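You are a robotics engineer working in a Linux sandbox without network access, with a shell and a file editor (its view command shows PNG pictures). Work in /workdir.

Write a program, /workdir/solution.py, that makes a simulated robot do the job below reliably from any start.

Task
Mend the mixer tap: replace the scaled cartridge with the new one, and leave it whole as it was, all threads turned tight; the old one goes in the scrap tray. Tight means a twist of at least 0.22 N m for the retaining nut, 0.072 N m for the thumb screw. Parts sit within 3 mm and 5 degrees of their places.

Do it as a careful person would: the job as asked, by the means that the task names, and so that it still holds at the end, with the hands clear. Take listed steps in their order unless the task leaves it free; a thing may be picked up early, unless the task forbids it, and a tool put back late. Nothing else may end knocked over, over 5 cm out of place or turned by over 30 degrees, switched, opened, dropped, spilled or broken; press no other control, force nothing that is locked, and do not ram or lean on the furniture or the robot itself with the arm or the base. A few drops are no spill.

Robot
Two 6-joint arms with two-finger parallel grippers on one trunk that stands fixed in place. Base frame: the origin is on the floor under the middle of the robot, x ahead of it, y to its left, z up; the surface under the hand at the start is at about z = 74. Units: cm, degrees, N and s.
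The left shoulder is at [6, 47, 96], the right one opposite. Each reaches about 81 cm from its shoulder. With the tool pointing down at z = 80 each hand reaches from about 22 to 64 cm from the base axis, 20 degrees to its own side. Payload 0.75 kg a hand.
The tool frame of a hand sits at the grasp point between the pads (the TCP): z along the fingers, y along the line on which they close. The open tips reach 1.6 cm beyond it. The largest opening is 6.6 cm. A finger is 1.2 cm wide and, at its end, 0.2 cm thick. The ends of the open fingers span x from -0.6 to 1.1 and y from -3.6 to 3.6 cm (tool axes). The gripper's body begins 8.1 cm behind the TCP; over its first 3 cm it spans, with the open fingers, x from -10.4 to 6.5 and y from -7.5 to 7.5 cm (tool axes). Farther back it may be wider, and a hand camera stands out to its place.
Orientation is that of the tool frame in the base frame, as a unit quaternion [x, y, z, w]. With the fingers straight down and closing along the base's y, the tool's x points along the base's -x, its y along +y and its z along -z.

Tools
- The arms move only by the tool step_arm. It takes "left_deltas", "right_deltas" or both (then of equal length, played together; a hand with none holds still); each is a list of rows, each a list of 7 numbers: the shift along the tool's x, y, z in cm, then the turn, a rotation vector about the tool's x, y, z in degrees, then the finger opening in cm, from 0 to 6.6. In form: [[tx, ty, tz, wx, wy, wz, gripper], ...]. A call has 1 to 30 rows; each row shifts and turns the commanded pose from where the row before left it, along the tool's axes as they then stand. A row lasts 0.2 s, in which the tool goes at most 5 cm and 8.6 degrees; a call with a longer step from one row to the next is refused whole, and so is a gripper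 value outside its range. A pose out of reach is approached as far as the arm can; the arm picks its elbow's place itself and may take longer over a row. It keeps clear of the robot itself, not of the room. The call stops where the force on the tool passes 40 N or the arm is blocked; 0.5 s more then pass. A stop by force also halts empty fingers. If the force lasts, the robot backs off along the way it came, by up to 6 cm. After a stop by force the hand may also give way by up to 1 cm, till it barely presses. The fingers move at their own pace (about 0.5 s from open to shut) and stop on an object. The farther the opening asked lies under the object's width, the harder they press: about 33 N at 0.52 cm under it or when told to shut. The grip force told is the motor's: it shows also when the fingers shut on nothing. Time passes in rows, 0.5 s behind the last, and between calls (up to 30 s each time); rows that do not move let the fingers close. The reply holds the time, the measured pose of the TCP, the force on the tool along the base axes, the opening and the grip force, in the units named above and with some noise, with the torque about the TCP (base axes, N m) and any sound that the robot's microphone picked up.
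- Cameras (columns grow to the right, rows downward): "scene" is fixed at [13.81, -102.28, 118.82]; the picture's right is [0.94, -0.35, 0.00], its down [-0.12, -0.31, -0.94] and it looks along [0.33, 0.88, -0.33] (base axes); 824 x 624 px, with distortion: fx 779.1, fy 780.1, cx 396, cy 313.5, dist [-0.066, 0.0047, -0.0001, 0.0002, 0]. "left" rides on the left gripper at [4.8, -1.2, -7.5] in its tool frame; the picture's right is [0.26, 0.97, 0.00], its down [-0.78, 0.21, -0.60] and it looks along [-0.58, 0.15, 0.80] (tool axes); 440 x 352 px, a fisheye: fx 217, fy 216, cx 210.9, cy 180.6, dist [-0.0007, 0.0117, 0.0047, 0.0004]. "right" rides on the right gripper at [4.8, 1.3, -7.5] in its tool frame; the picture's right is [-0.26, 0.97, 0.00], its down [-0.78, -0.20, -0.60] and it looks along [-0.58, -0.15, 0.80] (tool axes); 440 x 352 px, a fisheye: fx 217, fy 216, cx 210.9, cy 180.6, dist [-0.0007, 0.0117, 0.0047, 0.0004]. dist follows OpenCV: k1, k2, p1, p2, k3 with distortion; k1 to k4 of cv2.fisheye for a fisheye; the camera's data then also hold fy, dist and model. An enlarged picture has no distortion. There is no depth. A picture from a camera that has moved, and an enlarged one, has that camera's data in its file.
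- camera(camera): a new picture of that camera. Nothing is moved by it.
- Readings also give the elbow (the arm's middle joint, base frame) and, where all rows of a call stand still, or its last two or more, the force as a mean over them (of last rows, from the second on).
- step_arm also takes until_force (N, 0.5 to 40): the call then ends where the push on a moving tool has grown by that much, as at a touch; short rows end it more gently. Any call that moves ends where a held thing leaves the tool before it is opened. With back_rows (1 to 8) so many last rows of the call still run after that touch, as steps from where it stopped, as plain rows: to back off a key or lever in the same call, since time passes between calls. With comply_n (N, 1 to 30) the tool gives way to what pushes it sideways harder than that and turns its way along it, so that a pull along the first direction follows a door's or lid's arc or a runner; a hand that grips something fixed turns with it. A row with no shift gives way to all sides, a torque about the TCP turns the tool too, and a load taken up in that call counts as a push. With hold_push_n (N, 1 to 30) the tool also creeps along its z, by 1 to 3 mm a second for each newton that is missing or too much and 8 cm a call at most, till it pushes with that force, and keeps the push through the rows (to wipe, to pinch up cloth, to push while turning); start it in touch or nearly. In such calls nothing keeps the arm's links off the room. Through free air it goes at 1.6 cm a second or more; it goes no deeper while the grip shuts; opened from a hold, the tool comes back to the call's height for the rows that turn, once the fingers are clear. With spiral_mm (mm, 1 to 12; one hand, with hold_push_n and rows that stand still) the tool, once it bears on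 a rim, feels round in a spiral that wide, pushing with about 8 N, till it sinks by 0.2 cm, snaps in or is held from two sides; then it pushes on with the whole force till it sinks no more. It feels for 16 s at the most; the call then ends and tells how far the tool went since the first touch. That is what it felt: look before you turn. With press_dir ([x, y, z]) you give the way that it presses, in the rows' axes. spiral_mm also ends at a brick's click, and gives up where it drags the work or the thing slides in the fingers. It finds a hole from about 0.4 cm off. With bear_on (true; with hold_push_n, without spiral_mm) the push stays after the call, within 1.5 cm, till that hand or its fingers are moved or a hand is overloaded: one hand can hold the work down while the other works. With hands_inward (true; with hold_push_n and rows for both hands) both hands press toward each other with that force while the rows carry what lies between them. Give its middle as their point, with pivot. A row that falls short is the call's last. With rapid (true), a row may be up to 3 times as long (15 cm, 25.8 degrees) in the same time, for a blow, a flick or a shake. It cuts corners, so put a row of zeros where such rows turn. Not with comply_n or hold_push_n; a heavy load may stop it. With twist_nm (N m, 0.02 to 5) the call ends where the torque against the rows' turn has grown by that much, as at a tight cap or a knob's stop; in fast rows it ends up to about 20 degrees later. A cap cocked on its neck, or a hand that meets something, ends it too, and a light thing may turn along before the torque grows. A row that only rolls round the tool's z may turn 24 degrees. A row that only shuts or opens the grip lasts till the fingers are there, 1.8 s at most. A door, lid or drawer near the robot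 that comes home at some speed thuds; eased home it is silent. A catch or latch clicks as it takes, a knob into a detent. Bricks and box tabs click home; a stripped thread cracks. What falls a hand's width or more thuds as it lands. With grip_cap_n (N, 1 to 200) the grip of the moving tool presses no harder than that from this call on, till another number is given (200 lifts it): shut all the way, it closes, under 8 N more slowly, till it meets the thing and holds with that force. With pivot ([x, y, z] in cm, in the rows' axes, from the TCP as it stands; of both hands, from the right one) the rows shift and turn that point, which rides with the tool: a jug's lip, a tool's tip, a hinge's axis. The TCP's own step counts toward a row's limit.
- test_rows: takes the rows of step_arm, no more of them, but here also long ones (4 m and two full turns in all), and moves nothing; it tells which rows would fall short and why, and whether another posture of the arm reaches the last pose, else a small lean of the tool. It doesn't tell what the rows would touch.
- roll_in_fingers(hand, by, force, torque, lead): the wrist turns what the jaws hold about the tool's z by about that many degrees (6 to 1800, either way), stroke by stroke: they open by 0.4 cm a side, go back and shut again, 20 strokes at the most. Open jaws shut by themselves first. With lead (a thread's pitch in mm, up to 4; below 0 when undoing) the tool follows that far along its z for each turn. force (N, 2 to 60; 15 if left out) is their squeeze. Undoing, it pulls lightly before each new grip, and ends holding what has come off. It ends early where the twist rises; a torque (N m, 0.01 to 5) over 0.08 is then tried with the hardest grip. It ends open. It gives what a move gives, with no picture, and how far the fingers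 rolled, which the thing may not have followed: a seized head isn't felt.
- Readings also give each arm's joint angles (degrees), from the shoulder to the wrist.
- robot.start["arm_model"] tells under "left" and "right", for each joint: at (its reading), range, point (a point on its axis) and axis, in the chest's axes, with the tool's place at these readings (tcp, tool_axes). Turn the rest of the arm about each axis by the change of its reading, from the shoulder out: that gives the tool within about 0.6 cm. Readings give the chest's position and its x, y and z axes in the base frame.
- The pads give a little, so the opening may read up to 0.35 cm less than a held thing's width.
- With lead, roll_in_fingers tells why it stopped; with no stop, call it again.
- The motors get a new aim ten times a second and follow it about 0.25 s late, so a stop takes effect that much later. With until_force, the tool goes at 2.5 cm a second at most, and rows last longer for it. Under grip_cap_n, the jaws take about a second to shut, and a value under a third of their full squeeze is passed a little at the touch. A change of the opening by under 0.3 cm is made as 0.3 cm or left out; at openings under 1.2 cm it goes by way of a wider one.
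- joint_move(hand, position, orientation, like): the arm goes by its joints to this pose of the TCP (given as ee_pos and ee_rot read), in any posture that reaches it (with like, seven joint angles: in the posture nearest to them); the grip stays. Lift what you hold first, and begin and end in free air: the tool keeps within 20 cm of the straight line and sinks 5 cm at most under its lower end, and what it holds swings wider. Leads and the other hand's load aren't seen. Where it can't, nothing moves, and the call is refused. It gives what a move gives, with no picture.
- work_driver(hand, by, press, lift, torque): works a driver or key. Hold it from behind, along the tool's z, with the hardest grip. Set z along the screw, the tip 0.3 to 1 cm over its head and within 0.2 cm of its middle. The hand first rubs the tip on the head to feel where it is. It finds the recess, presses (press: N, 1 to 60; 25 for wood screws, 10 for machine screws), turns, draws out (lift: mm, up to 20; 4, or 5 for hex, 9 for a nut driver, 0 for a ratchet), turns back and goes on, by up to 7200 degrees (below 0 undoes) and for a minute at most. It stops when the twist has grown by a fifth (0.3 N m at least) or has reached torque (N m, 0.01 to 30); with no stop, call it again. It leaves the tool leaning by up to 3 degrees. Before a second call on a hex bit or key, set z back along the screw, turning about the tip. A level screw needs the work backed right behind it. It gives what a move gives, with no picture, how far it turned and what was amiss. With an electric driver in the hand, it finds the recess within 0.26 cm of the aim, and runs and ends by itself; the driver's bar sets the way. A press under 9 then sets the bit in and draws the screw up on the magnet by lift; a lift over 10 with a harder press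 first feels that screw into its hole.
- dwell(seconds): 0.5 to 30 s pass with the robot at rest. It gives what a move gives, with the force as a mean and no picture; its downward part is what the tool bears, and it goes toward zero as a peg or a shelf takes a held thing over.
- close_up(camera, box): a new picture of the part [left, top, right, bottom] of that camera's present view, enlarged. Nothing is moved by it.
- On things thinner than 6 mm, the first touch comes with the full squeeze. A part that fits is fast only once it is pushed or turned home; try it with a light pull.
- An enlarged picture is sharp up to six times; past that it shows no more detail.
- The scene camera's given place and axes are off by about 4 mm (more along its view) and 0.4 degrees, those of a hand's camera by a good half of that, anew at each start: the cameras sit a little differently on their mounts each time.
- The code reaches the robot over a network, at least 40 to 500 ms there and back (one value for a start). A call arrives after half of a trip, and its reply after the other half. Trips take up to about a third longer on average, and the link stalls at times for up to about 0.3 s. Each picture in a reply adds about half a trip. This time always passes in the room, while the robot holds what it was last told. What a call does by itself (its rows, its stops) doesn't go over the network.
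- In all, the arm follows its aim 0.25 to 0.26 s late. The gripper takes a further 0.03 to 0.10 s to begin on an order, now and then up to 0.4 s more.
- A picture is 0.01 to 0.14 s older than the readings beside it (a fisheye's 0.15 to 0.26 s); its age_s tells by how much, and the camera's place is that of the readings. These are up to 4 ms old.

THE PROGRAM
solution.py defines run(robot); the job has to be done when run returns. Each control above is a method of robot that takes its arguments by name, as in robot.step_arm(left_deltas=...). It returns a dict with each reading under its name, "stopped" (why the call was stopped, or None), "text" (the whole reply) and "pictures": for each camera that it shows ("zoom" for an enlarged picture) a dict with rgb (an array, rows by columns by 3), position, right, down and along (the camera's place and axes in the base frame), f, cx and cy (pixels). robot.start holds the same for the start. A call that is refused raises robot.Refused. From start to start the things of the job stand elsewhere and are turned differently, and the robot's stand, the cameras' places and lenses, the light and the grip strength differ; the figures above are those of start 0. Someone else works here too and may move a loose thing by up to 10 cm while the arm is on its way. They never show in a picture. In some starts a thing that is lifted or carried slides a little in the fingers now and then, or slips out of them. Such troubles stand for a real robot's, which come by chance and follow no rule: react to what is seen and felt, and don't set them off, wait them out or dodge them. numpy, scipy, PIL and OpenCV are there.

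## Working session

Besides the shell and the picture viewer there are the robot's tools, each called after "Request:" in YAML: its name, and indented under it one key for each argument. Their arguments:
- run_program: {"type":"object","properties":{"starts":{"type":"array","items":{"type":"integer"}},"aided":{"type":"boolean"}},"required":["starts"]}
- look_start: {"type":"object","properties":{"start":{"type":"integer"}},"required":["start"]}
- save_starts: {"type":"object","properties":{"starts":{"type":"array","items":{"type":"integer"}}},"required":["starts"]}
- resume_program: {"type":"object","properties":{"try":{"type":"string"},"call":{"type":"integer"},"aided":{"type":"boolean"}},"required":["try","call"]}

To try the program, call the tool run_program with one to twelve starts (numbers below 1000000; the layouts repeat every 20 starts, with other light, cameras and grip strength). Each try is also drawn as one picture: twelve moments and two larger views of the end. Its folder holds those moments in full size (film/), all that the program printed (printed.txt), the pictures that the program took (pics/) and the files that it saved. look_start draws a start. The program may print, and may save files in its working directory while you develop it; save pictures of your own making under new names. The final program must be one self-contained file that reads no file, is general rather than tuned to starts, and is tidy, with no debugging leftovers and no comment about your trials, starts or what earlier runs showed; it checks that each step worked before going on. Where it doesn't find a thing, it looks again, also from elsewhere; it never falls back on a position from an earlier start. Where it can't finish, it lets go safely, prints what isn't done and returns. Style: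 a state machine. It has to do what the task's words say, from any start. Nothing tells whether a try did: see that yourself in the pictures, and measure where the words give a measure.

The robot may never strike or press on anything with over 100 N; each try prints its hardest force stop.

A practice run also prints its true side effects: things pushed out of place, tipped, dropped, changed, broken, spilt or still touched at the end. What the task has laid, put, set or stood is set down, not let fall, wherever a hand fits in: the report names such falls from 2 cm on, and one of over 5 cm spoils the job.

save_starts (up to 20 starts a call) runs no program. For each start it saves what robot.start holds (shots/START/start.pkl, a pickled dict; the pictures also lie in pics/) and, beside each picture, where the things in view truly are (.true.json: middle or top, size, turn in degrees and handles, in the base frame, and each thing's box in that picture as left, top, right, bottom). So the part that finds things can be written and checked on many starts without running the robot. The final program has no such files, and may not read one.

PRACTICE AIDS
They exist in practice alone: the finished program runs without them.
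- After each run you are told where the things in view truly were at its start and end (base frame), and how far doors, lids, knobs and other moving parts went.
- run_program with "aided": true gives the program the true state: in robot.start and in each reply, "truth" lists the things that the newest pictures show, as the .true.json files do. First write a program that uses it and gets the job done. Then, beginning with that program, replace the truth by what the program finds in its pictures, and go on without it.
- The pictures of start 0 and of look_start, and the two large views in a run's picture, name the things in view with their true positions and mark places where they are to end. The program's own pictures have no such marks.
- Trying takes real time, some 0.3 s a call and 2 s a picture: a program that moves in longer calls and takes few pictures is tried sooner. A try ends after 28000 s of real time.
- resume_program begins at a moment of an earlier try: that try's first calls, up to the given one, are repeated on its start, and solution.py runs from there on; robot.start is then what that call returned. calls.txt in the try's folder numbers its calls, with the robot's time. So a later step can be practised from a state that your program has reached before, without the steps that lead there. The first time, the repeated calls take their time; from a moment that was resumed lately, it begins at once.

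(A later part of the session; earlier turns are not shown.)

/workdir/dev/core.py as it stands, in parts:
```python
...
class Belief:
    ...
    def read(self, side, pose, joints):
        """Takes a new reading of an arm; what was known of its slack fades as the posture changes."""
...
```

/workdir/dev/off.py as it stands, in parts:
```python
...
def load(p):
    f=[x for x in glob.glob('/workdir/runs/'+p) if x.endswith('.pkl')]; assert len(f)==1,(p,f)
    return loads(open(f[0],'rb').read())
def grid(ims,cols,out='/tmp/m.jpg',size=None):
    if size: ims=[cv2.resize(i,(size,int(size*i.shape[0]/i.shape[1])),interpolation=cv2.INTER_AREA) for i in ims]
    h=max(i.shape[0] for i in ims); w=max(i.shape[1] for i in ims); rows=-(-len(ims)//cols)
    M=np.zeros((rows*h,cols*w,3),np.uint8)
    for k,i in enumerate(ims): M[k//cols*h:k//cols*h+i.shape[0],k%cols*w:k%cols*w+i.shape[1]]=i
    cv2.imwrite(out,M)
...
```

```bash
cd /workdir/dev; sed -n 331,620p src/70_job.py; cat tail.py; cat build.py
```

```text
    # ------------------------------------------------------------ fitting and threads

    def mount(self, arm, name, base, seat, roll, rest):
        """Lowers the held part onto the axis of `base` until it is `rest` cm over its seat."""
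        part = PARTS[name]
        beneath = self.top() if base == "tap" else [base]
        clear = max(part.depth, *(apply(self.belief.pose(other, base), SHAPES[other].corners)[:, 2].max() - seat
                                  for other in beneath if other != "lever"))
        spin = heading(invert(self.pose(base)) @ self.upright(name, (0, 0, 0), roll))
        if part.rolls:
            spin = wrap(heading(self.belief.pose("new", base)), 90) if name == "lever" else 180 * round(spin / 180)

        def tool(height):
            return self.placing(name, self.pose(base) @ shift(z=seat + height) @ turn(z=spin))

        def height():
            return self.belief.pose(name, base)[2, 3] - seat
        self.travel(arm, tool(clear + 2.5) @ shift(x=-3.5))
        self.sight_held(arm, name)
        self.confirm(arm, *(["tap", beneath[0]] if base == "tap" else beneath))
        self.sight.look(arm, *beneath, also=["new"] * (name == "lever"))
        arm.go(tool(clear + 1.5), pace=1, rest=1)
        self.sight_held(arm, name)
        arm.go(tool(clear + 0.8), pace=0.5)
        if clear > part.depth + 1:
            arm.go(tool(part.depth + 0.8), pace=0.5, rest=1)
            self.sight_held(arm, name, also=beneath)
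        tip = self.belief.local[name][2, 3] + (name == "screw")
        home = rest + min(0.35, (part.depth - rest) / 2)
        for attempt, offset in enumerate([(0, 0), *ring(0.08, 4), *ring(0.16, 6)]):
            aim = shift(*offset) @ tool(0)
            arm.settle(shift(z=(height() if attempt else part.depth) + 0.3) @ aim, tip, 0.04)
            if norm(arm.miss(shift(z=height()) @ aim, tip)[:2]) > 0.3:
                break
            if arm.creep(max(rest, part.depth - 0.7) - height() - 0.1, 5, aim, tip):
                if height() > rest + 0.9:
                    arm.go(shift(z=rest + 0.6 - height()) @ arm.pose, pace=0.3)
                arm.creep(rest - height() - 0.5, 5, tip=tip)
            self.check_move(arm)
            if height() < home:
                return
        raise Setback(f"the {name} does not go on")

    def regrip(self, arm, name, height, last_joint, force):
        """Opens, swings the last joint back, and grips the part again at that height over its seat."""
        def centred():
            return self.grip_pose(name, heading(arm.pose @ DOWN))
        self.belief.local[name] = shift(z=PARTS[name].seat + height)
        arm.grip(self.opening_for(name))
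        if norm(arm.miss(centred(), 1.6)[:2]) > 0.35:
            arm.settle(centred(), 1.6, 0.15, 3)
        arm.roll(last_joint - arm.joints[5])
        self.check_move(arm)
        arm.settle(centred(), 1.6, 0.07, 3)
        self.close_on(arm, name, force)

    def unscrew(self, arm, name):
        thread, risen = PARTS[name].thread, 0.0
        while risen < 2 * thread.length:
            angle = arm.joints[5] + arm.SWING
            arm.roll(-angle)
            self.check_move(arm)
            risen += thread.pitch * angle / 360
            if risen > thread.length:
                self.belief.local[name] = shift(z=PARTS[name].seat + thread.length)
                self.belief.loosen(name, [0.03, 0.03, 0.1, 0.5, 0.5, 0])
                if self.pull(arm, name, 6):
                    return
            self.regrip(arm, name, min(risen, thread.length), arm.SWING, 200)
        raise Setback(f"the {name} does not come off")

    def screw_in(self, arm, name):
        """Runs the gripped part down its thread, stroke by stroke, and tightens it."""
        thread, left = PARTS[name].thread, PARTS[name].thread.length
        while left > -0.6 * thread.length:
            before = arm.joints[5]
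            arm.send([[0, 0, 0.12, 0, 0, 0]])
            arm.roll(arm.SWING - before, twist_nm=thread.snug)
            left -= thread.pitch * max(30, arm.joints[5] - before) / 360
            if arm.stopped and self.tighten(arm, name):
                return
            self.regrip(arm, name, max(0.0, left), -arm.SWING, thread.grip)
        raise Setback(f"the {name} does not get tight")

    def tighten(self, arm, name):
        thread, twists = PARTS[name].thread, []
        self.regrip(arm, name, 0.0, min(arm.joints[5], 70), 200)
        for count in range(20):
            arm.send([[0, 0, 0, 0, 0, thread.step], np.zeros(6), np.zeros(6)])
            twists.append(arm.torque[2])
            if count > 1 and np.mean(twists[-3:]) > thread.tight:
                return True
            if count > 8 and np.mean(twists[-4:]) < 0.4 * thread.tight:
                break
        return False


class Job:
    """The state machine: each state does one step, checks it, and names the next."""
    PATIENCE = 12

    def __init__(self, robot):
        self.cell = Cell(robot)
        self.calibrated = self.scrapped = self.loose = False
        self.setbacks = 0

    def run(self):
        state = self.survey
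        while state:
            state = self.attempt(state)

    def attempt(self, state):
        try:
            return state()
        except Setback as setback:
            print(f"{state.__name__}: {setback}")
            self.setbacks += 1
            return self.recover if self.setbacks <= self.PATIENCE else None

    def recover(self):
        cell = self.cell
        for arm in (cell.right, cell.left):
            cell.back_off(arm)
        return self.resume

    def resume(self):
        """Finds what has gone missing, and goes on from where things stand."""
        cell, things = self.cell, self.cell.sight.things
        if "tap" not in things:
            cell.park(cell.left)
            cell.find_tap()
        if not self.calibrated:
            return self.calibrate
        if not {"tray", "holder", "scrap"} <= cell.sight.things:
            return self.survey_trays
        in_hand = cell.held(cell.right)
        if "old" in cell.stack:
            return self.put_aside if in_hand else self.take_off
        if not self.scrapped:
            return self.hand_over if in_hand else self.scrap if cell.held(cell.left) else self.take_over
        return self.fasten if self.loose else self.fit if in_hand else self.fetch

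    def survey(self):
        cell, arm = self.cell, self.cell.right
        cell.belief.put("tray", None, shift(40, -42, TABLE_Z) @ turn(z=-90), np.ones(6))
        cell.belief.put("scrap", None, shift(38, 20, TABLE_Z), np.ones(6))
        cell.belief.put("tap", None, shift(40, -10, TABLE_Z), np.ones(6))
        cell.sight.search(arm, arm.lens, "tray", cell.pose("tray"), 22)
        cell.park(cell.left)
        cell.find_tap(arm.lens)
        return self.calibrate

    def calibrate(self):
        self.cell.calibrate()
        self.calibrated = True
        return self.survey_trays

    def survey_trays(self):
        cell = self.cell
        if "scrap" not in cell.sight.things:
            cell.hunt(cell.left, "scrap", cell.last_place("scrap", 0), 22, cell.HIGH)
            cell.park(cell.left)
        if not {"tray", "holder"} <= cell.sight.things:
            cell.find_tray(cell.last_place("tray", 0))
        return self.resume

    def take_off(self):
        cell, arm = self.cell, self.cell.right
        name, part = cell.stack[-1], PARTS[cell.stack[-1]]
        cell.approach(arm, name, arm.bearing(cell.pose("tap")) - arm.SWING + 8 if part.thread else heading(cell.pose("tap")) + 90)
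        cell.close_on(arm, name)
        if part.thread:
            cell.unscrew(arm, name)
        elif not cell.pull(arm, name, 15):
            raise Setback(f"the {name} does not come off")
        cell.stack.pop()
        cell.lift(arm, name, part.depth + 0.7)
        return self.hand_over if name == "old" else self.put_aside

    def put_aside(self):
        cell, arm = self.cell, self.cell.right
        name = cell.held(arm)
        if name == "screw":
            cell.mount(arm, name, "holder", HOLDER, -90, 0.0)
            cell.let_go(arm, name)
            cell.aside.add(name)
            cell.withdraw(arm, 3)
            cell.confirm(arm, name)
        else:
            cell.view_from(arm, cell.pose("tray")[:3, 3], 92, -90)
            cell.sight_held(arm, name)
            cell.confirm(arm, "tray", also=cell.aside & cell.sight.things)
            tap = cell.pose("tap")[:3, 3]
            points = apply(cell.pose("tray"), [(x, y, FLOOR) for x in np.arange(-9, 9.1, 1.5) for y in np.arange(-9, 9.1, 1.5)])
            cell.set_down(arm, name, cell.free_place(name, points, -90, lambda point: -0.1 * norm(point - tap)))
            cell.aside.add(name)
        return self.take_off

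    def hand_over(self):
        """The right arm cannot reach the scrap tray: it stands the old cartridge where the left one can take it."""
        cell = self.cell
        corners = np.vstack([apply(cell.pose(name), SHAPES[name].corners)[:, :2] for name in ("tap", "tray", "scrap")])
        table = ConvexHull(corners).equations
        points = [np.array([x, y, TABLE_Z]) for x in range(20, 56) for y in range(-16, 16)
                  if (table @ (x, y, 1)).max() < -1.5 and cell.right.lack(hand_at((x, y, 84), 0)) < -1]
        pose = cell.free_place("old", points, -45, lambda point: -max(-2, cell.left.lack(hand_at(point + (0, 0, 8), 0))))
        roll = cell.left.bearing(pose)
        cell.set_down(cell.right, "old", cell.upright("old", pose[:3, 3], roll))
        return self.take_over

    def take_over(self):
        cell, arm = self.cell, self.cell.left
        cell.park(cell.right)
        if "old" not in cell.sight.things:
            cell.find_part(arm, "old")
        place = cell.pose("old")
        cell.view_from(arm, place[:3, 3] + (0, 0, 6), 90, arm.bearing(place))
        cell.sight.look(arm, "tap", "left")
        cell.pick_up(arm, "old", arm.bearing(place))
        return self.scrap

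    def scrap(self):
        cell, arm = self.cell, self.cell.left
        tray = cell.pose("scrap")
        cell.view_from(arm, tray[:3, 3], 92, arm.bearing(tray))
        cell.confirm(arm, "scrap")
        cell.set_down(arm, "old", cell.upright("old", apply(cell.pose("scrap"), [0, 0, FLOOR]), arm.bearing(tray)))
        self.scrapped = True
        cell.park(arm)
        return self.fetch

    def fetch(self):
        cell, arm = self.cell, self.cell.right
        name = MENDED[len(cell.stack)]
        if name not in cell.sight.things:
            cell.find_part(arm, name)
        cell.pick_up(arm, name, heading(cell.pose(name)) + 90 if PARTS[name].rolls else -90)
        return self.fit

    def fit(self):
        cell, arm = self.cell, self.cell.right
        name, tap = cell.held(arm), cell.pose("tap")
        part = PARTS[name]
        roll = arm.bearing(tap) if part.thread else heading(tap) + 90
        cell.mount(arm, name, "tap", part.seat, roll, part.thread.length if part.thread else 0.15 * part.snap)
        cell.belief.attach(name, "tap", np.zeros(6))
        cell.stack.append(name)
        self.loose = True
        return self.fasten

    def fasten(self):
        cell, arm = self.cell, self.cell.right
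        name = cell.stack[-1]
        part = PARTS[name]
        cell.seat(name)
        if (part.thread or part.snap) and arm.opening > 0:
            cell.approach(arm, name, arm.bearing(cell.pose("tap")))
            cell.close_on(arm, name, part.thread.grip if part.thread else 200)
        if part.thread:
            cell.screw_in(arm, name)
        elif part.snap:
            arm.creep(-0.8, 22)
        self.loose = False
        arm.grip(cell.opening_for(name))
        cell.withdraw(arm, 3.5)
        cell.sight.look(arm, name)
        return self.finish if cell.stack == MENDED else self.fetch

    def finish(self):
        self.cell.park(self.cell.right)


def run(robot):
    Job(robot).run()
# ---- dev instrumentation
import traceback, functools
L = None
def say(*a): print(f'[{L.n} {L.t:.0f}s]', *a, *([time.strftime('%X')] if str(a[0]).startswith(('==', 'EXC')) else []), file=L.out, flush=True)
_fits = []
_Fit0 = Fit.__init__
def _Fit1(s, *a): _Fit0(s, *a); _fits.append(s)
Fit.__init__ = _Fit1
_fit0 = Sight.fit
def _fit1(s, arm, view, name, *a):
    _fits.clear(); r = _fit0(s, arm, view, name, *a)
    f = _fits[-1] if len(_fits) > 1 and _fits[-1].share > _fits[0].share + .03 else _fits[0]
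    say('   fit', name, 'OK' if r else 'FAIL', 'n', f.count, 'share', *['%.2f' % g.share for g in _fits], 'sur %.1f' % f.surprise, f.twist)
    if not hasattr(view, 'tag'):
        view.tag = f'{L.n:03d}_{name}'; view.fits = {}
    if name not in view.fits or view.fits[name].share <= f.share: view.fits[name] = f
    cv2.imwrite(view.tag + '.jpg', overlay(view, view.fits.values(), 1), [1, 85])
    return r
Sight.fit = _fit1
_pic0 = Arm.picture
def _pic1(s, *a):
    v = _pic0(s, *a)
    open(f'{L.n:03d}.pkl', 'wb').write(dumps(dict(view=v, belief=s.belief, width=s.width, side=s.side, things=set(J.cell.sight.things), truth=L.truth)))
    return v
Arm.picture = _pic1
def _view_get(s): return {k: v for k, v in s.__dict__.items() if k not in ('log', 'light', 'fits', 'tag')}
View.__getstate__ = _view_get
NAMES = dict(old='scaled cartridge', new='new cartridge', nut='retaining nut', dome='dome shroud', lever='mixer lever', screw='thumb screw', cover='screw cover')
def status(a):
    return f'p{a.pose[:3, 3]} F{a.force} Tz {a.torque[2]} q6 {a.joints[5]:.1f} w {a.width} {a.squeeze} {a.stopped or ""} ' + ' '.join(l for l in a.text.split('\n') if 'heard' in l)
def trace(cls, name, after=None, before=False):
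    f = getattr(cls, name)
    @functools.wraps(f)
    def g(s, *a, **k):
        short = [x.side if isinstance(x, Arm) else round(x, 2) if isinstance(x, float) else x for x in a if not isinstance(x, (np.ndarray, View, list))]
        if before: say(name, *short)
        r = f(s, *a, **k)
        if after: say(' ', name, *short, '->', *after(s, a, r))
        return r
    setattr(cls, name, g)
for n in ('approach', 'mount', 'set_down', 'unscrew', 'screw_in', 'tighten', 'hunt', 'find_tray', 'find_tap', 'calibrate'): trace(Cell, n, before=True)
trace(Arm, 'settle', lambda s, a, r: [s.miss(a[0], a[1] if len(a) > 1 else 0)])
trace(Arm, 'creep', lambda s, a, r: [r, status(s)])
trace(Arm, 'roll', lambda s, a, r: [status(s)])
trace(Cell, 'close_on', lambda s, a, r: [status(a[0])])
trace(Cell, 'lift', lambda s, a, r: [to_twist(s.belief.local[a[1]] @ DOWN)[:3], s.belief.local[a[1]][:3, 2]])
_look0 = Sight.look
def _look1(s, arm, *names, **k):
    r = _look0(s, arm, *names, **k); n = names[0]; t = L.fresh.get(NAMES.get(n))
    if t: P = s.belief.pose(n); say('   truth', n, t['centre'], t['foot_top_z'], 'yaw', t['yaw'], 'tilt', t['tilt'], '| belief', P[:3, 3], 'yaw %.0f tilt %.1f' % (heading(P), np.degrees(np.arccos(min(1, P[2, 2])))))
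    return r
Sight.look = _look1
def drive(job, state):
    try:
        while state:
            say('== STATE', state.__name__, job.cell.stack)
            open(f'state_{L.n:03d}_{state.__name__}.bin', 'wb').write(dumps((L.n, L.truth, job, state.__name__)))
            state = job.attempt(state)
    except Exception as e:
        say('EXC', traceback.format_exc()); print('EXC at', L.n, repr(e))
    print('end', L.n, job.cell.stack); say('== END')
_sb = Setback.__init__
def _sb1(s, *a): _sb(s, *a); say('!! SETBACK', *a, '| truth', {k: (t['centre'], t['yaw'], t['tilt']) for k, t in L.truth.items() if 'centre' in t and 'tilt' in t})
Setback.__init__ = _sb1
_send0 = Arm.send
def _send1(s, rows, **k):
    _send0(s, rows, **k)
    if 'heard' in s.text or s.stopped: say('  **', s.side, status(s))
    elif len(rows) == 3 and rows[0][5] and not np.any(rows[1]): say('  probe', status(s))
Arm.send = _send1
Job.PATIENCE = 4
def begin(robot):
    global L, J
    L = Link(robot); L.out = open('log.txt', 'w')
    if STATE:
        L.n, tr, J, name = loads(open(STATE, 'rb').read(), L); L.truth = {**tr, **L.truth}; return getattr(J, name)
    J = Job(L); return J.survey
def run(robot):
    state = begin(robot); drive(J, state)
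import sys,glob,base64,os,re
# usage: build.py [tail.py [state.pkl]]
src=''.join(open(f).read() for f in sorted(glob.glob('/workdir/dev/src/*.py')))
open('/workdir/dev/core.py','w').write(src)
if len(sys.argv)>1:
    st=os.path.abspath(sys.argv[2]) if len(sys.argv)>2 else ''
    src+='\nSTATE='+repr(st)+'\n'+open('/workdir/dev/devlib.py').read()+'\n'+open(sys.argv[1]).read()
open('/workdir/solution.py','w').write(src.rstrip('\n')+'\n')
compile(src,'solution.py','exec')
```

```bash
cd /workdir; cat dev/devlib.py dev/off.py; ls runs | tail -30; ls runs/019_start3 | head -30
```

```text
import pickle, base64, zlib, io, sys, time, copy
np.set_printoptions(precision=2, suppress=True, linewidth=200)
class Link:
    """counts calls and logs them"""
    def __init__(s, robot, n=0):
        s.robot, s.n, s.start, s.Refused, s.t = robot, n, robot.start, robot.Refused, 0
        s.truth = {}; s.last = {}; s.logf = open('calls_log.txt', 'w'); s.pic=None
        s.note(robot.start)
    def note(s, r):
        s.fresh = {t['name']: t for t in r.get('truth', []) or []}; s.truth.update(s.fresh)
        s.last.update({k: v for k, v in r.items() if k != 'pictures'})
        s.t = r.get('time_s', s.t)
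        if r.get('pictures'): s.pic=list(r['pictures'].values())[0]
    def __getattr__(s, name):
        if name.startswith('__'): raise AttributeError(name)
        def f(**k):
            s.n += 1
            r = getattr(s.robot, name)(**k); s.note(r)
            kk = {a: (len(b), np.round(np.sum(b, 0)[:6], 2).tolist(), b[-1][6]) if a.endswith('deltas') else b for a, b in k.items()}
            h = 'left' if 'left_deltas' in k or k.get('hand') == 'left' else 'right'
            extra = [l for l in r['text'].split('\n') if not l.startswith(('left_', 'right_', 'time_s', 'chest', 'right j', 'left j', 'truth'))] if name not in ('camera', 'close_up') else ''
            print(s.n, s.t, name, kk, '->', *[r.get(h + x) for x in ('_ee_pos', '_force', '_ft_torque', '_width', '_grasp_force') if h + x in r], extra or '', file=s.logf, flush=True)
            return r
        return f
class _P(pickle.Pickler):
    def persistent_id(s, o):
        if isinstance(o, Link): return 'link'
        if isinstance(o, type) and globals().get(o.__name__) is o: return 'cls:' + o.__name__
def dumps(o):
    b = io.BytesIO(); _P(b).dump(o); return zlib.compress(b.getvalue())
def loads(b, link=None):
    class U(pickle.Unpickler):
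        def persistent_load(s, i): return link if i == 'link' else globals()[i[4:]]
    return U(io.BytesIO(zlib.decompress(b))).load()
def _view_get(s): return {k: v for k, v in s.__dict__.items() if k not in ('log', 'light')}
def _view_set(s, d): s.__dict__.update(d); s.light = s.rgb.astype(np.float32) + 12
View.__getstate__, View.__setstate__ = _view_get, _view_set
def overlay(view, fits, k=2):
    im = cv2.resize(view.rgb[:, :, ::-1], None, fx=k, fy=k, interpolation=cv2.INTER_CUBIC)
    def dot(u, c, r=14):
        if np.abs(u).max() < 3000: cv2.circle(im, tuple(((u + .5) * k * 16 - 8).astype(int).tolist()), r, c, -1, cv2.LINE_AA, 4)
    for f in fits:
        if not f.count: continue
        at = f.trace()[0]
        for i, u in enumerate(at): dot(u, (0, 255, 0) if len(f.good) == len(at) and f.good[i] else (255, 0, 255) if len(f.good) == len(at) else (255, 255, 0), 14)
    return im
import glob,os
STATE=''
exec(open('/workdir/dev/core.py').read()); exec(open('/workdir/dev/devlib.py').read())
def load(p):
    f=[x for x in glob.glob('/workdir/runs/'+p) if x.endswith('.pkl')]; assert len(f)==1,(p,f)
    return loads(open(f[0],'rb').read())
def grid(ims,cols,out='/tmp/m.jpg',size=None):
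    if size: ims=[cv2.resize(i,(size,int(size*i.shape[0]/i.shape[1])),interpolation=cv2.INTER_AREA) for i in ims]
    h=max(i.shape[0] for i in ims); w=max(i.shape[1] for i in ims); rows=-(-len(ims)//cols)
    M=np.zeros((rows*h,cols*w,3),np.uint8)
    for k,i in enumerate(ims): M[k//cols*h:k//cols*h+i.shape[0],k%cols*w:k%cols*w+i.shape[1]]=i
    cv2.imwrite(out,M)
def rect(view,pose,z,half,n=560,c=(0,0),step=.5):
    """top view of plane z of a frame (pose in camera frame)"""
    u=(np.arange(n)+.5)/n*2*half-half; X,Y=np.meshgrid(u+c[0],-u+c[1]); P=np.stack([X,Y,X*0+z],-1)
    im=np.ascontiguousarray(view.sample(view.project(apply(pose,P)),view.rgb)[:,:,::-1])
    im=(255*(im/255)**.7).astype(np.uint8)
    for g in np.arange(-12,12,step):
        for h in np.arange(-12,12,step):
            a,b=(g-c[0]+half)/2/half*n,(half-h+c[1])/2/half*n
            if 0<a<n and 0<b<n: cv2.circle(im,(int(a),int(b)),2 if g==0 or h==0 else 1,(0,255,0) if g%1==0 and h%1==0 else (255,0,255),-1)
    return im
def adjust(make,p0,items,free,iters=6,show=True,extra=None):
    """items: (view, pose in cam, cov, blockers)"""
    p=dict(p0); poses=[it[1] for it in items]; fits=[]
    for it in range(iters):
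        n=len(free); H=np.diag([1/.15**2]*n); g=-H@np.array([p[k]-p0[k] for k in free]); fits=[]
        for v,M,C,bl in items:
            f=Fit(v,make(**p),M,C,bl); fits.append(f)
            if f.share<.3: continue
            pose=M@from_twist(f.twist); eye=invert(pose)[:3,3]; rows=make(**p).edges(eye); at,normal,tint,motion=f.trace()
            allp=v.project(apply(pose,rows[:,:3])); idx=np.array([np.argmin(np.abs(allp-a).sum(1)) for a in at])
            steps=np.arange(-3,3.1,.25); look=v.edginess(at[:,None]+normal[:,None]*steps[:,None],normal[:,None],tint,1.0,True)
            k=look.argmax(1); r=steps[k]; w=np.tanh(np.maximum(look.max(1),0)/.03)*(k>0)*(k<len(steps)-1)/(1+r**2)*min(1,100/len(at))
            J=[]
            for key in free:
                r2=make(**{**p,key:p[key]+1e-4}).edges(eye)
                J.append(((v.project(apply(pose,r2[idx,:3]))-at)*normal).sum(1)/1e-4 if len(r2)==len(rows) else 0*r)
            J=np.array(J).T; A=np.einsum('ni,nij->nj',normal,motion); S=np.linalg.inv(f.prior)
            Haa=A.T*w@A+S; Hap=A.T*w@J; ga=A.T@(w*r)-S@f.twist
            H+=J.T*w@J-Hap.T@np.linalg.solve(Haa,Hap); g+=J.T@(w*r)-Hap.T@np.linalg.solve(Haa,ga)
        d=np.linalg.solve(H,g)
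        for k,x in zip(free,d): p[k]+=x*1.3
    print({k:(round(float(p[k]),3),round(float(s),3)) for k,s in zip(free,np.sqrt(np.diag(np.linalg.inv(H))))})
    for f in fits: print('  n',f.count,'share %.2f'%f.share,f.count and 'sur %.1f'%f.surprise,f.twist)
    return p,[overlay(it[0],[f],1) for it,f in zip(items,fits)]
002_start0
003_start0
004_start0
005_start0
006_start0
007_start0
008_start0
009_start0
010_start0
011_start0
012_start0
013_start0
014_start0
015_start0
016_start0
016_start4
017_start0
018_start0
019_start1
019_start10
019_start11
019_start13
019_start14
019_start2
019_start3
019_start5
019_start6
019_start7
019_start8
019_start9
000_tray.jpg
003.pkl
003_plate.jpg
005.pkl
005_tap.jpg
006.pkl
006_cover.jpg
008.pkl
008_tap.jpg
009.pkl
009_cover.jpg
012.pkl
012_tap.jpg
013.pkl
013_cover.jpg
015.pkl
015_tap.jpg
016.pkl
016_cover.jpg
018.pkl
018_scrap.jpg
021.pkl
021_tray.jpg
022.pkl
022_holder.jpg
024.pkl
024_tap.jpg
025.pkl
025_cover.jpg
037.pkl
```

```bash
cd /workdir; for s in 3 6; do echo ==== $s; grep -n "SETBACK" runs/019_start$s/log.txt | cut -c1-700; done
```

```text
==== 3
285:[290 489s] !! SETBACK the new is not where it was | truth {'mixer body': ([41.6, -12.6, 80.7], -159.0, 0), 'new cartridge': ([53.4, -53.6, 77.7], -87.0, 0), 'mixer lever': ([42.6, -50.4, 75.9], 179.0, 0), 'dome shroud': ([50.9, -45.6, 75.7], 179.0, 0), 'screw cover': ([43.3, -40.1, 75.1], -180.0, 0), 'scrap tray': ([45.0, 18.3, 75.5], -62.0, 0), 'brown parts tray': ([44.9, -46.1, 74.8], -87.0, 0), 'tap leaflet': ([78.1, -17.5, 87.3], -103.0, 0), 'insect screen': ([40.5, -59.5, 61.1], -90.0, 0), 'green parts tray': ([51.0, -59.5, 60.3], -90.0, 0), 'thumb screw': ([53.0, -37.1, 75.6], 42.0, 0), 'scaled cartridge': ([45.2, 17.8, 77.7], -127.0, 0), 'retaining nut': ([36.7, -37.4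, 75.2], 108.
360:[564 808s] !! SETBACK the new does not go on | truth {'mixer body': ([41.6, -12.6, 80.7], -159.0, 0), 'new cartridge': ([42.4, -14.5, 88.3], -68.0, 1), 'mixer lever': ([42.6, -50.4, 75.9], 179.0, 0), 'dome shroud': ([50.9, -45.6, 75.7], 179.0, 0), 'screw cover': ([43.3, -40.1, 75.1], -180.0, 0), 'scrap tray': ([45.0, 18.3, 75.5], -62.0, 0), 'brown parts tray': ([44.9, -46.1, 74.8], -87.0, 0), 'tap leaflet': ([78.1, -17.5, 87.3], -103.0, 0), 'insect screen': ([40.5, -59.5, 61.1], -90.0, 0), 'green parts tray': ([51.0, -59.5, 60.3], -90.0, 0), 'thumb screw': ([53.0, -37.1, 75.6], 42.0, 0), 'scaled cartridge': ([45.2, 17.8, 77.7], -127.0, 0), 'retaining nut': ([36.7, -37.4, 75.2], 108.0, 0)
406:[813 1079s] !! SETBACK the new does not go on | truth {'mixer body': ([41.6, -12.6, 80.7], -159.0, 0), 'new cartridge': ([42.4, -14.4, 88.3], -69.0, 2), 'mixer lever': ([42.6, -50.4, 75.9], 179.0, 0), 'dome shroud': ([50.9, -45.6, 75.7], 179.0, 0), 'screw cover': ([43.3, -40.1, 75.1], -180.0, 0), 'scrap tray': ([45.0, 18.3, 75.5], -62.0, 0), 'brown parts tray': ([44.9, -46.1, 74.8], -87.0, 0), 'tap leaflet': ([78.1, -17.5, 87.3], -103.0, 0), 'insect screen': ([40.5, -59.5, 61.1], -90.0, 0), 'green parts tray': ([51.0, -59.5, 60.3], -90.0, 0), 'thumb screw': ([53.0, -37.1, 75.6], 42.0, 0), 'scaled cartridge': ([45.2, 17.8, 77.7], -127.0, 0), 'retaining nut': ([36.7, -37.4, 75.2], 108.0, 0
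452:[1081 1369s] !! SETBACK the new does not go on | truth {'mixer body': ([41.6, -12.6, 80.7], -159.0, 0), 'new cartridge': ([42.3, -14.4, 88.3], -69.0, 1), 'mixer lever': ([42.6, -50.4, 75.9], 179.0, 0), 'dome shroud': ([50.9, -45.6, 75.7], 179.0, 0), 'screw cover': ([43.3, -40.1, 75.1], -180.0, 0), 'scrap tray': ([45.0, 18.3, 75.5], -62.0, 0), 'brown parts tray': ([44.9, -46.1, 74.8], -87.0, 0), 'tap leaflet': ([78.1, -17.5, 87.3], -103.0, 0), 'insect screen': ([40.5, -59.5, 61.1], -90.0, 0), 'green parts tray': ([51.0, -59.5, 60.3], -90.0, 0), 'thumb screw': ([53.0, -37.1, 75.6], 42.0, 0), 'scaled cartridge': ([45.2, 17.8, 77.7], -127.0, 0), 'retaining nut': ([36.7, -37.4, 75.2], 108.0, 
498:[1346 1657s] !! SETBACK the new does not go on | truth {'mixer body': ([41.6, -12.6, 80.7], -159.0, 0), 'new cartridge': ([42.4, -14.4, 88.3], -69.0, 0), 'mixer lever': ([42.6, -50.4, 75.9], 179.0, 0), 'dome shroud': ([50.9, -45.6, 75.7], 179.0, 0), 'screw cover': ([43.3, -40.1, 75.1], -180.0, 0), 'scrap tray': ([45.0, 18.3, 75.5], -62.0, 0), 'brown parts tray': ([44.9, -46.1, 74.8], -87.0, 0), 'tap leaflet': ([78.1, -17.5, 87.3], -103.0, 0), 'insect screen': ([40.5, -59.5, 61.1], -90.0, 0), 'green parts tray': ([51.0, -59.5, 60.3], -90.0, 0), 'thumb screw': ([53.0, -37.1, 75.6], 42.0, 0), 'scaled cartridge': ([45.2, 17.8, 77.7], -127.0, 0), 'retaining nut': ([36.7, -37.4, 75.2], 108.0, 
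==== 6
284:[281 471s] !! SETBACK the new is not where it was | truth {'mixer body': ([37.5, -9.4, 80.7], -142.0, 0), 'new cartridge': ([39.8, -48.2, 77.7], -103.0, 0), 'mixer lever': ([42.0, -39.7, 75.9], 179.0, 0), 'dome shroud': ([32.8, -46.6, 75.7], 179.0, 0), 'screw cover': ([36.7, -35.4, 75.1], 179.0, 0), 'scrap tray': ([34.4, 20.6, 75.5], -94.0, 0), 'tap leaflet': ([68.3, -14.9, 87.3], -89.0, 0), 'brown parts tray': ([39.2, -42.3, 74.8], -107.0, 0), 'thumb screw': ([49.9, -36.7, 75.6], 50.0, 0), 'scaled cartridge': ([34.7, 20.4, 77.7], -134.0, 0), 'small washing tub': ([88.0, -56.5, 78.5], -90.0, 0), 'retaining nut': ([34.0, -39.1, 75.2], 123.0, 0)}
378:[350 601s] !! SETBACK the nut was not found | truth {'mixer body': ([37.5, -9.4, 80.7], -142.0, 0), 'new cartridge': ([38.7, -10.9, 87.7], -142.0, 0), 'mixer lever': ([42.0, -39.7, 75.9], 179.0, 0), 'dome shroud': ([32.8, -46.6, 75.7], 179.0, 0), 'screw cover': ([36.7, -35.4, 75.1], 179.0, 0), 'scrap tray': ([34.4, 20.6, 75.5], -94.0, 0), 'tap leaflet': ([68.3, -14.9, 87.3], -89.0, 0), 'brown parts tray': ([39.2, -42.3, 74.8], -107.0, 0), 'thumb screw': ([49.9, -36.7, 75.6], 50.0, 0), 'scaled cartridge': ([34.7, 20.4, 77.7], -134.0, 0), 'small washing tub': ([88.0, -56.5, 78.5], -90.0, 0), 'retaining nut': ([34.0, -39.1, 75.2], 123.0, 0)}
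498:[495 822s] !! SETBACK the dome does not go on | truth {'mixer body': ([36.8, -8.5, 81.4], -142.0, 9), 'new cartridge': ([37.4, -9.1, 88.6], -142.0, 9), 'mixer lever': ([42.0, -39.7, 75.9], 179.0, 0), 'dome shroud': ([39.0, -11.4, 89.1], -141.0, 56), 'screw cover': ([36.7, -35.4, 75.1], 179.0, 0), 'scrap tray': ([34.4, 20.6, 75.5], -94.0, 0), 'tap leaflet': ([68.3, -14.9, 87.3], -89.0, 0), 'brown parts tray': ([39.2, -42.3, 74.8], -107.0, 0), 'thumb screw': ([49.9, -36.7, 75.6], 50.0, 0), 'scaled cartridge': ([34.7, 20.4, 77.7], -134.0, 0), 'small washing tub': ([88.0, -56.5, 78.5], -90.0, 0), 'retaining nut': ([37.4, -9.2, 88.2], -114.0, 9)}
```

```bash
cd /workdir; grep -n "fit new\|truth new" runs/019_start3/log.txt | head -20 | cut -c1-200; echo; grep -n "fit new\|truth new" runs/019_start5/log.txt | head -14 | cut -c1-200; echo; sed -n 278,380p runs/019_start6/log.txt | cut -c1-170 | grep -v settle
```

```text
63:[22 60s]    fit new OK n 239 share 0.72 0.72 sur 2.6 [-0.78  1.29  0.05 -0.1   0.21 -1.72]
64:[22 60s]    fit new OK n 236 share 0.68 0.69 sur 0.5 [-0.02 -0.06 -0.    0.07  0.16  0.44]
65:[22 60s]    fit new OK n 237 share 0.74 0.75 sur 4.8 [ 2.66  1.    0.04  0.19 -0.03 -2.75]
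85:[40 96s]    fit new OK n 149 share 0.84 0.83 sur 1.1 [ 0.05  0.08 -0.09 -0.06 -0.01  0.04]
158:[141 250s]    fit new OK n 79 share 0.90 0.90 sur 0.9 [-0.01  0.01 -0.05 -0.03 -0.13 -0.01]
186:[165 287s]    fit new OK n 49 share 0.94 sur 0.4 [ 0.01  0.01  0.    0.02 -0.    0.01]
228:[212 373s]    fit new OK n 62 share 0.92 sur 0.4 [ 0.01  0.   -0.03  0.01 -0.07  0.01]
283:[290 489s]    fit new FAIL n 239 share 0.48 0.50 sur 1.7 [ 0.07  0.06 -0.02  0.39 -0.09  0.32]
284:[290 489s]    truth new [53.4, -53.6, 77.7] [74.4, 81.0] yaw -87.0 tilt 0 | belief [ 53.55 -52.55  74.39] yaw -39 tilt 0.0
299:[301 503s]    fit new OK n 172 share 0.70 0.71 sur 2.7 [-0.82  1.34 -0.   -0.12  0.07 -0.84]
300:[301 503s]    fit new FAIL n 252 share 0.29 0.30 sur 0.1 [ 0.03  0.    0.01  0.01 -0.03  0.08]
301:[301 503s]    fit new FAIL n 239 share 0.34 0.35 sur 0.6 [ 0.07  0.29 -0.03 -0.03  0.08 -0.45]
310:[303 526s]    fit new OK n 248 share 0.58 0.72 sur 3.1 [ -0.07   0.05  -0.05  -0.06   0.21 -16.4 ]
311:[303 526s]    truth new [53.4, -53.6, 77.7] [74.4, 81.0] yaw -87.0 tilt 0 | belief [ 53.7  -52.64  74.39] yaw -176 tilt 0.0
315:[314 539s]    fit new OK n 166 share 0.80 0.80 sur 0.5 [-0.01  0.05  0.01  0.04  0.12 -0.45]
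316:[314 539s]    truth new [53.3, -53.6, 79.2] [75.9, 82.5] yaw -86.0 tilt 0 | belief [ 53.69 -52.64  75.85] yaw -176 tilt 0.3
320:[316 545s]    fit new OK n 166 share 0.77 0.77 sur 0.2 [ 0.    0.01  0.    0.   -0.01 -0.02]
321:[316 545s]    truth new [43.5, -17.9, 93.1] [89.7, 96.4] yaw -69.0 tilt 1 | belief [ 43.49 -17.08  89.75] yaw -158 tilt 1.4
325:[320 548s]    fit new OK n 167 share 0.72 0.72 sur 0.4 [ 0.   -0.   -0.01 -0.09  0.03 -0.07]
326:[320 548s]    truth new [42.3, -14.3, 92.3] [89.0, 95.6] yaw -69.0 tilt 0 | belief [ 42.27 -13.43  88.87] yaw -159 tilt 0.3

64:[22 64s]    fit new OK n 226 share 0.69 0.69 sur 2.4 [-0.32  1.41  0.    0.09  0.08 -1.12]
65:[22 64s]    fit new OK n 227 share 0.66 0.66 sur 0.5 [ 0.01 -0.12 -0.04  0.03  0.09 -0.98]
66:[22 64s]    fit new OK n 231 share 0.67 0.67 sur 4.5 [-0.79  2.58  0.04  0.13  0.03 -0.3 ]
88:[46 108s]    fit new OK n 29 share 1.00 sur 0.9 [ 0.07 -0.01  0.04  0.04  0.03 -0.05]
160:[141 260s]    fit new FAIL n 0 share 0.00 0.00 sur 0.0 [0. 0. 0. 0. 0. 0.]
187:[170 303s]    fit new FAIL n 0 share 0.00 0.00 sur 0.0 [0. 0. 0. 0. 0. 0.]
228:[216 390s]    fit new FAIL n 0 share 0.00 0.00 sur 0.0 [0. 0. 0. 0. 0. 0.]
286:[289 503s]    fit new OK n 239 share 0.57 0.58 sur 2.5 [ 0.08  0.08 -0.13  0.41  0.01 -1.48]
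287:[289 503s]    truth new [44.7, -59.1, 77.7] [74.4, 81.0] yaw -100.0 tilt 0 | belief [ 43.87 -58.52  74.39] yaw -153 tilt 0.0
291:[301 518s]    fit new OK n 175 share 0.67 0.67 sur 1.5 [-0.04  0.05  0.07  0.58  0.22 -1.74]
292:[301 518s]    truth new [44.3, -58.9, 79.2] [75.9, 82.6] yaw -100.0 tilt 0 | belief [ 43.57 -58.45  75.94] yaw -154 tilt 0.8
296:[303 524s]    fit new OK n 174 share 0.56 0.58 sur 0.4 [-0.01  0.    0.02  0.06 -0.02  0.13]
297:[303 524s]    truth new [42.9, -12.9, 92.7] [89.4, 96.1] yaw -120.0 tilt 1 | belief [ 41.74 -12.47  89.38] yaw -174 tilt 1.4
301:[307 528s]    fit new OK n 174 share 0.57 0.59 sur 0.3 [-0.   -0.01  0.01 -0.01 -0.06 -0.09]

[278 462s]    fit old OK n 241 share 0.85 0.86 sur 1.6 [-0.07  0.06  0.01 -0.03  0.39  0.32]
[278 462s]    truth old [34.7, 20.4, 77.7] [74.4, 81.0] yaw -134.0 tilt 0 | belief [34.29 21.2  74.4 ] yaw -133 tilt 0.0
[279 467s] == STATE fetch [] 09:24:04
[279 467s] approach right new -13.86
[281 471s]    fit new FAIL n 237 share 0.00 0.05 sur 1.9 [-0.14 -0.55  0.01  0.02 -0.02  1.22]
[281 471s]    truth new [39.8, -48.2, 77.7] [74.4, 81.0] yaw -103.0 tilt 0 | belief [ 45.64 -51.26  74.4 ] yaw -104 tilt 0.0
[281 471s] !! SETBACK the new is not where it was | truth {'mixer body': ([37.5, -9.4, 80.7], -142.0, 0), 'new cartridge': ([39.8, -48.2, 77.7], -103.0, 0), 'mixer lever'
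[281 471s] == STATE recover [] 09:24:08
[286 478s]   creep 0.6 10 -> True p[ 45.64 -51.03  84.88] F[ 6.6 -0.9 -2.7] Tz 0.02 q6 7.9 w 4.2 0.0  
[288 481s] == STATE resume [] 09:24:17
[288 481s] == STATE fetch [] 09:24:17
[288 481s] find_tray
[288 481s] hunt right tray 22 98
[290 484s]    fit tray OK n 119 share 1.00 sur 1.4 [-0.29  0.53 -0.78  0.15 -0.47  4.65]
[290 484s]    fit tray OK n 89 share 0.57 0.57 sur 1.9 [-0.28 -1.   -0.84  0.2   1.19 -5.18]
[290 484s]    fit tray OK n 109 share 0.64 0.64 sur 1.5 [-0.23  0.45 -0.79  0.54 -0.16 -5.26]
[291 484s]    fit holder FAIL n 72 share 0.00 0.00 sur 0.0 [0. 0. 0. 0. 0. 0.]
[291 484s]    fit holder OK n 39 share 0.67 0.64 sur 0.2 [-0.04  0.05 -0.    0.02  0.01  0.12]
[291 484s]    fit holder FAIL n 72 share 0.00 0.00 sur 0.0 [0. 0. 0. 0. 0. 0.]
[291 484s]    fit holder FAIL n 71 share 0.00 0.06 sur 1.6 [-0.39 -0.51 -0.   -0.   -0.01 -0.1 ]
[291 484s]    fit new OK n 241 share 0.78 0.78 sur 1.2 [ 0.14  0.17 -0.02  0.09  0.06 -5.25]
[291 484s]    fit new FAIL n 260 share 0.21 0.21 sur 0.4 [-0.16  0.09  0.04  0.02 -0.01  0.53]
[291 484s]    fit new FAIL n 259 share 0.35 0.36 sur 0.8 [-0.14  0.24 -0.02 -0.05 -0.19  0.4 ]
[291 484s]    fit nut FAIL n 97 share 0.45 0.47 sur 0.5 [-0.24  0.17 -0.01 -0.01  0.    0.  ]
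[291 484s]    fit nut FAIL n 97 share 0.46 0.46 sur 2.6 [ 1.18 -0.98  0.   -0.    0.01 -0.  ]
[291 484s]    fit nut FAIL n 97 share 0.20 0.20 sur 0.3 [-0.16  0.02 -0.01 -0.01 -0.    0.  ]
[291 484s]    fit dome OK n 159 share 0.84 0.84 sur 1.6 [-0.01 -0.05  0.22  0.01 -0.06 -0.01]
[291 484s]    fit dome FAIL n 159 share 0.32 0.33 sur 0.9 [-0.48  0.21 -0.01 -0.    0.04  0.  ]
[291 484s]    fit lever OK n 135 share 0.84 0.84 sur 1.2 [-0.15  0.33  0.06  0.01  0.01 -4.24]
[291 484s]    fit lever FAIL n 135 share 0.33 0.34 sur 2.0 [-0.16 -0.93  0.02 -0.   -0.02  6.1 ]
[291 484s]    fit cover OK n 71 share 0.72 0.72 sur 0.5 [ 0.03 -0.07  0.01 -0.16  0.03 -0.  ]
[291 484s]    fit cover OK n 72 share 0.62 0.58 sur 2.3 [ 1.05 -0.87  0.07 -0.07  0.06 -0.  ]
[291 484s]    fit cover OK n 72 share 0.57 0.61 sur 0.6 [-0.14  0.18  0.05 -0.07  0.06 -0.  ]
[291 484s] approach right new -11.41
[293 505s]    fit new OK n 242 share 0.80 0.81 sur 0.9 [-0.02  0.02 -0.05  0.14 -0.1  -0.43]
[293 505s]    truth new [39.8, -48.2, 77.7] [74.4, 81.0] yaw -103.0 tilt 0 | belief [ 40.81 -47.24  74.4 ] yaw -102 tilt 0.0
[295 507s]    fit new OK n 241 share 0.82 0.82 sur 1.1 [ 0.01 -0.   -0.05  0.16 -0.2  -0.01]
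[295 507s]    truth new [39.8, -48.2, 77.7] [74.4, 81.0] yaw -103.0 tilt 0 | belief [ 40.81 -47.26  74.39] yaw -102 tilt 0.0
[297 510s]   close_on right new -> p[ 40.77 -47.29  81.17] F[-0.5 -0.1  3.5] Tz -0.03 q6 11.5 w 0.92 33.3  
[300 513s]   creep 0.5 15 -> True p[ 40.71 -47.26  81.67] F[ 7.   0.4 -4.2] Tz 0.02 q6 11.5 w 0.92 32.5  
[302 515s]    fit new OK n 175 share 0.83 0.83 sur 0.6 [-0.02  0.01 -0.01  0.2   0.19  0.56]
[302 515s]    truth new [39.5, -48.2, 79.3] [76.0, 82.7] yaw -103.0 tilt 1 | belief [ 40.65 -47.22  76.04] yaw -101 tilt 1.0
[302 515s]   lift right new 1.2 -> [-0.07  0.03  6.78] [ 0.01 -0.   -1.  ]
[302 515s] == STATE fit [] 09:25:27
[302 515s] mount right new tap 10.4 -50.51 0.0
[304 520s]    fit new OK n 166 share 0.76 0.72 sur 0.7 [ 0.01  0.   -0.03 -0.13 -0.09 -0.05]
[304 520s]    truth new [40.7, -13.9, 92.5] [89.2, 95.9] yaw -143.0 tilt 1 | belief [ 41.06 -12.93  89.2 ] yaw -141 tilt 1.3
[305 520s]    fit tap OK n 136 share 1.00 sur 1.5 [-0.    0.01  0.16 -0.15  0.05  0.04]
[305 520s]    fit neck OK n 115 share 0.91 sur 1.6 [-0.01  0.    0.13 -0.07 -0.08 -0.  ]
[306 520s]    fit neck OK n 115 share 0.77 sur 2.3 [-0.01  0.    0.18 -0.05 -0.11 -0.  ]
[308 524s]    fit new OK n 174 share 0.82 0.82 sur 0.2 [-0.    0.   -0.01 -0.02  0.02  0.03]
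[308 524s]    truth new [38.9, -10.9, 92.5] [89.2, 95.8] yaw -142.0 tilt 0 | belief [39.06 -9.94 89.11] yaw -141 tilt 0.2
[323 540s]   creep -1.24 5 6.79 -> True p[39.05 -9.85 93.32] F[-5.6 -6.3 -2.2] Tz 0.01 q6 99.0 w 0.92 32.7  
[332 550s]   creep -1.25 5 -> False p[39.11 -9.74 91.16] F[-10.7 -11.5   4.2] Tz -0.03 q6 99.0 w 0.92 33.5  
[332 550s] == STATE fasten ['new'] 09:26:22
[335 553s]    fit new OK n 176 share 0.88 sur 1.8 [-0.    0.01 -0.12 -0.34  0.16 -0.36]
[335 553s]    truth new [38.7, -10.9, 87.7] [84.4, 91.0] yaw -142.0 tilt 0 | belief [38.94 -9.96 84.4 ] yaw -141 tilt 0.1
[335 553s] == STATE fetch ['new'] 09:26:27
[335 553s] find_tray
[335 553s] hunt right tray 22 98
[337 557s]    fit tray OK n 112 share 0.95 sur 1.5 [ 0.31 -0.31 -0.77  0.16 -0.46 -4.97]
[337 557s]    fit tray OK n 107 share 0.64 0.63 sur 1.5 [-0.4   0.45 -0.78  0.3  -0.34 -4.87]
[337 557s]    fit tray OK n 90 share 0.57 0.56 sur 1.7 [-0.39 -0.87 -0.69 -1.54  0.   -3.76]
[338 557s]    fit holder FAIL n 72 share 0.00 0.00 sur 0.0 [0. 0. 0. 0. 0. 0.]
[338 557s]    fit holder FAIL n 0 share 0.00 0.00 sur 0.0 [0. 0. 0. 0. 0. 0.]
[338 557s]    fit holder FAIL n 72 share 0.00 0.00 sur 0.0 [0. 0. 0. 0. 0. 0.]
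[338 557s]    fit holder FAIL n 71 share 0.00 0.00 sur 0.0 [0. 0. 0. 0. 0. 0.]
[340 564s]    fit holder FAIL n 71 share 0.00 0.00 sur 0.0 [0. 0. 0. 0. 0. 0.]
[340 564s]    fit holder FAIL n 0 share 0.00 0.00 sur 0.0 [0. 0. 0. 0. 0. 0.]
[340 564s]    fit holder FAIL n 69 share 0.00 0.00 sur 0.0 [0. 0. 0. 0. 0. 0.]
[340 564s]    fit holder FAIL n 64 share 0.05 0.05 sur 1.2 [-0.18 -0.27 -0.   -0.    0.01 -0.12]
[342 570s]    fit holder FAIL n 72 share 0.00 0.00 sur 0.0 [0. 0. 0. 0. 0. 0.]
[342 570s]    fit holder OK n 72 share 0.61 0.61 sur 0.3 [ 0.08  0.04  0.    0.01 -0.02 -0.05]
[342 570s]    fit holder FAIL n 32 share 0.00 0.00 sur 0.0 [0. 0. 0. 0. 0. 0.]
[342 570s]    fit holder FAIL n 72 share 0.01 0.01 sur 0.3 [ 0.06 -0.1  -0.   -0.   -0.   -0.2 ]
[342 570s]    fit nut FAIL n 97 share 0.39 0.38 sur 0.6 [-0.21  0.3  -0.   -0.01  0.02  0.  ]
[342 570s]    fit nut FAIL n 97 share 0.19 0.21 sur 0.3 [-0.15 -0.02 -0.01 -0.   -0.    0.  ]
[342 570s]    fit nut FAIL n 97 share 0.15 0.15 sur 0.1 [-0.03 -0.07 -0.01  0.    0.01  0.  ]
[342 570s]    fit dome OK n 159 share 0.82 0.82 sur 0.8 [-0.01  0.16  0.09 -0.02 -0.02 -0.  ]
[342 570s]    fit dome FAIL n 159 share 0.36 0.37 sur 0.9 [-0.54  0.    0.04  0.01 -0.04 -0.  ]
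[342 570s]    fit dome FAIL n 159 share 0.31 0.32 sur 0.8 [ 0.2  -0.38  0.01 -0.03  0.07 -0.  ]
[342 570s]    fit lever OK n 135 share 0.72 0.71 sur 1.2 [-0.04  0.35  0.    0.    0.   -5.11]
[342 570s]    fit lever FAIL n 135 share 0.26 0.26 sur 0.5 [ 0.07 -0.22  0.   -0.01  0.    1.83]
[342 570s]    fit lever FAIL n 136 share 0.21 0.18 sur 0.9 [-0.28  0.44  0.   -0.01 -0.    0.68]
[342 570s]    fit cover OK n 71 share 0.86 0.86 sur 1.0 [ 0.1   0.05  0.12 -0.07 -0.01 -0.01]
[342 570s]    fit cover OK n 71 share 0.56 0.56 sur 0.7 [-0.29  0.13  0.06  0.01 -0.06 -0.  ]
[342 570s]    fit cover FAIL n 0 share 0.00 0.00 sur 0.0 [0. 0. 0. 0. 0. 0.]
[342 570s] hunt right nut 22 94
[344 582s]    fit nut FAIL n 97 share 0.31 0.30 sur 0.3 [ 0.07  0.11 -0.02 -0.    0.    0.  ]
[344 582s]    fit nut FAIL n 97 share 0.12 0.13 sur 0.7 [-0.1   0.41 -0.   -0.01  0.    0.  ]
[344 582s]    fit nut FAIL n 97 share 0.33 0.34 sur 0.8 [-0.48  0.06 -0.02 -0.    0.    0.  ]
[346 587s]    fit nut FAIL n 80 share 0.26 0.29 sur 0.4 [-0.03  0.19  0.02  0.01 -0.   -0.  ]
[346 587s]    fit nut FAIL n 79 share 0.08 0.04 sur 0.3 [ 0.14 -0.07 -0.   -0.   -0.   -0.  ]
[348 596s]    fit nut FAIL n 97 share 0.27 0.27 sur 0.6 [ 0.35  0.14  0.02  0.02  0.   -0.  ]
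[348 596s]    fit nut FAIL n 78 share 0.13 0.13 sur 0.2 [ 0.1  -0.05  0.01  0.01  0.01 -0.  ]
[350 601s]    fit nut FAIL n 97 share 0.55 0.56 sur 0.2 [ 0.01  0.11 -0.02 -0.01 -0.    0.  ]
[350 601s]    fit nut FAIL n 81 share 0.11 0.09 sur 0.5 [ 0.31  0.09 -0.   -0.    0.    0.  ]
[350 601s]    fit nut FAIL n 60 share 0.20 0.18 sur 0.5 [-0.11 -0.29 -0.01  0.   -0.    0.  ]
[350 601s] !! SETBACK the nut was not found | truth {'mixer body': ([37.5, -9.4, 80.7], -142.0, 0), 'new cartridge': ([38.7, -10.9, 87.7], -142.0, 0), 'mixer lever': ([42
[350 601s] == STATE recover ['new'] 09:27:38
[354 607s]   creep 0.6 10 -> True p[ 40.92 -38.37  94.09] F[ 3.6  1.1 -2.4] Tz -0.03 q6 0.3 w 4.13 0.0  
```

```bash
cd /workdir; ls runs/019_start3/*new*.jpg runs/019_start5/*new*.jpg | head -30; ls runs/019_start6/*nut*.jpg runs/019_start6/*holder*.jpg; cat > /tmp/a.py <<'E'
exec(open('/workdir/dev/off.py').read())
ims=[]
for p in ['019_start3/290.pkl','019_start3/303.pkl','019_start5/289.pkl','019_start6/293.pkl','019_start3/314.pkl','019_start5/301.pkl']:
    d=load(p); ims.append(d['view'].rgb[:,:,::-1]); print(p,d['view'].rgb.shape)
grid(ims,3,size=480)
E
python3 /tmp/a.py
```

```text
runs/019_start3/1091_new.jpg
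runs/019_start3/1095_new.jpg
runs/019_start3/290_new.jpg
runs/019_start3/303_new.jpg
runs/019_start3/314_new.jpg
runs/019_start3/316_new.jpg
runs/019_start3/320_new.jpg
runs/019_start3/573_new.jpg
runs/019_start3/577_new.jpg
runs/019_start3/825_new.jpg
runs/019_start3/829_new.jpg
runs/019_start5/1003_new.jpg
runs/019_start5/1007_new.jpg
runs/019_start5/1243_new.jpg
runs/019_start5/1247_new.jpg
runs/019_start5/289_new.jpg
runs/019_start5/301_new.jpg
runs/019_start5/303_new.jpg
runs/019_start5/307_new.jpg
runs/019_start5/545_new.jpg
runs/019_start5/549_new.jpg
runs/019_start5/813_new.jpg
runs/019_start5/817_new.jpg
runs/019_start6/022_holder.jpg
runs/019_start6/100_holder.jpg
runs/019_start6/101_holder.jpg
runs/019_start6/176_nut.jpg
runs/019_start6/178_nut.jpg
runs/019_start6/207_nut.jpg
runs/019_start6/210_nut.jpg
runs/019_start6/213_nut.jpg
runs/019_start6/223_nut.jpg
runs/019_start6/291_holder.jpg
runs/019_start6/338_holder.jpg
runs/019_start6/340_holder.jpg
runs/019_start6/342_holder.jpg
runs/019_start6/344_nut.jpg
runs/019_start6/346_nut.jpg
runs/019_start6/348_nut.jpg
runs/019_start6/350_nut.jpg
runs/019_start6/359_holder.jpg
runs/019_start6/361_nut.jpg
runs/019_start6/363_nut.jpg
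runs/019_start6/366_nut.jpg
runs/019_start6/368_nut.jpg
runs/019_start6/370_nut.jpg
runs/019_start6/372_nut.jpg
runs/019_start6/383_nut.jpg
runs/019_start6/385_nut.jpg
runs/019_start6/389_nut.jpg
runs/019_start6/392_nut.jpg
runs/019_start6/440_nut.jpg
runs/019_start6/462_nut.jpg
runs/019_start6/505_nut.jpg
019_start3/290.pkl (440, 440, 3)
019_start3/303.pkl (440, 440, 3)
019_start5/289.pkl (440, 440, 3)
019_start6/293.pkl (440, 440, 3)
019_start3/314.pkl (440, 440, 3)
019_start5/301.pkl (440, 440, 3)
```

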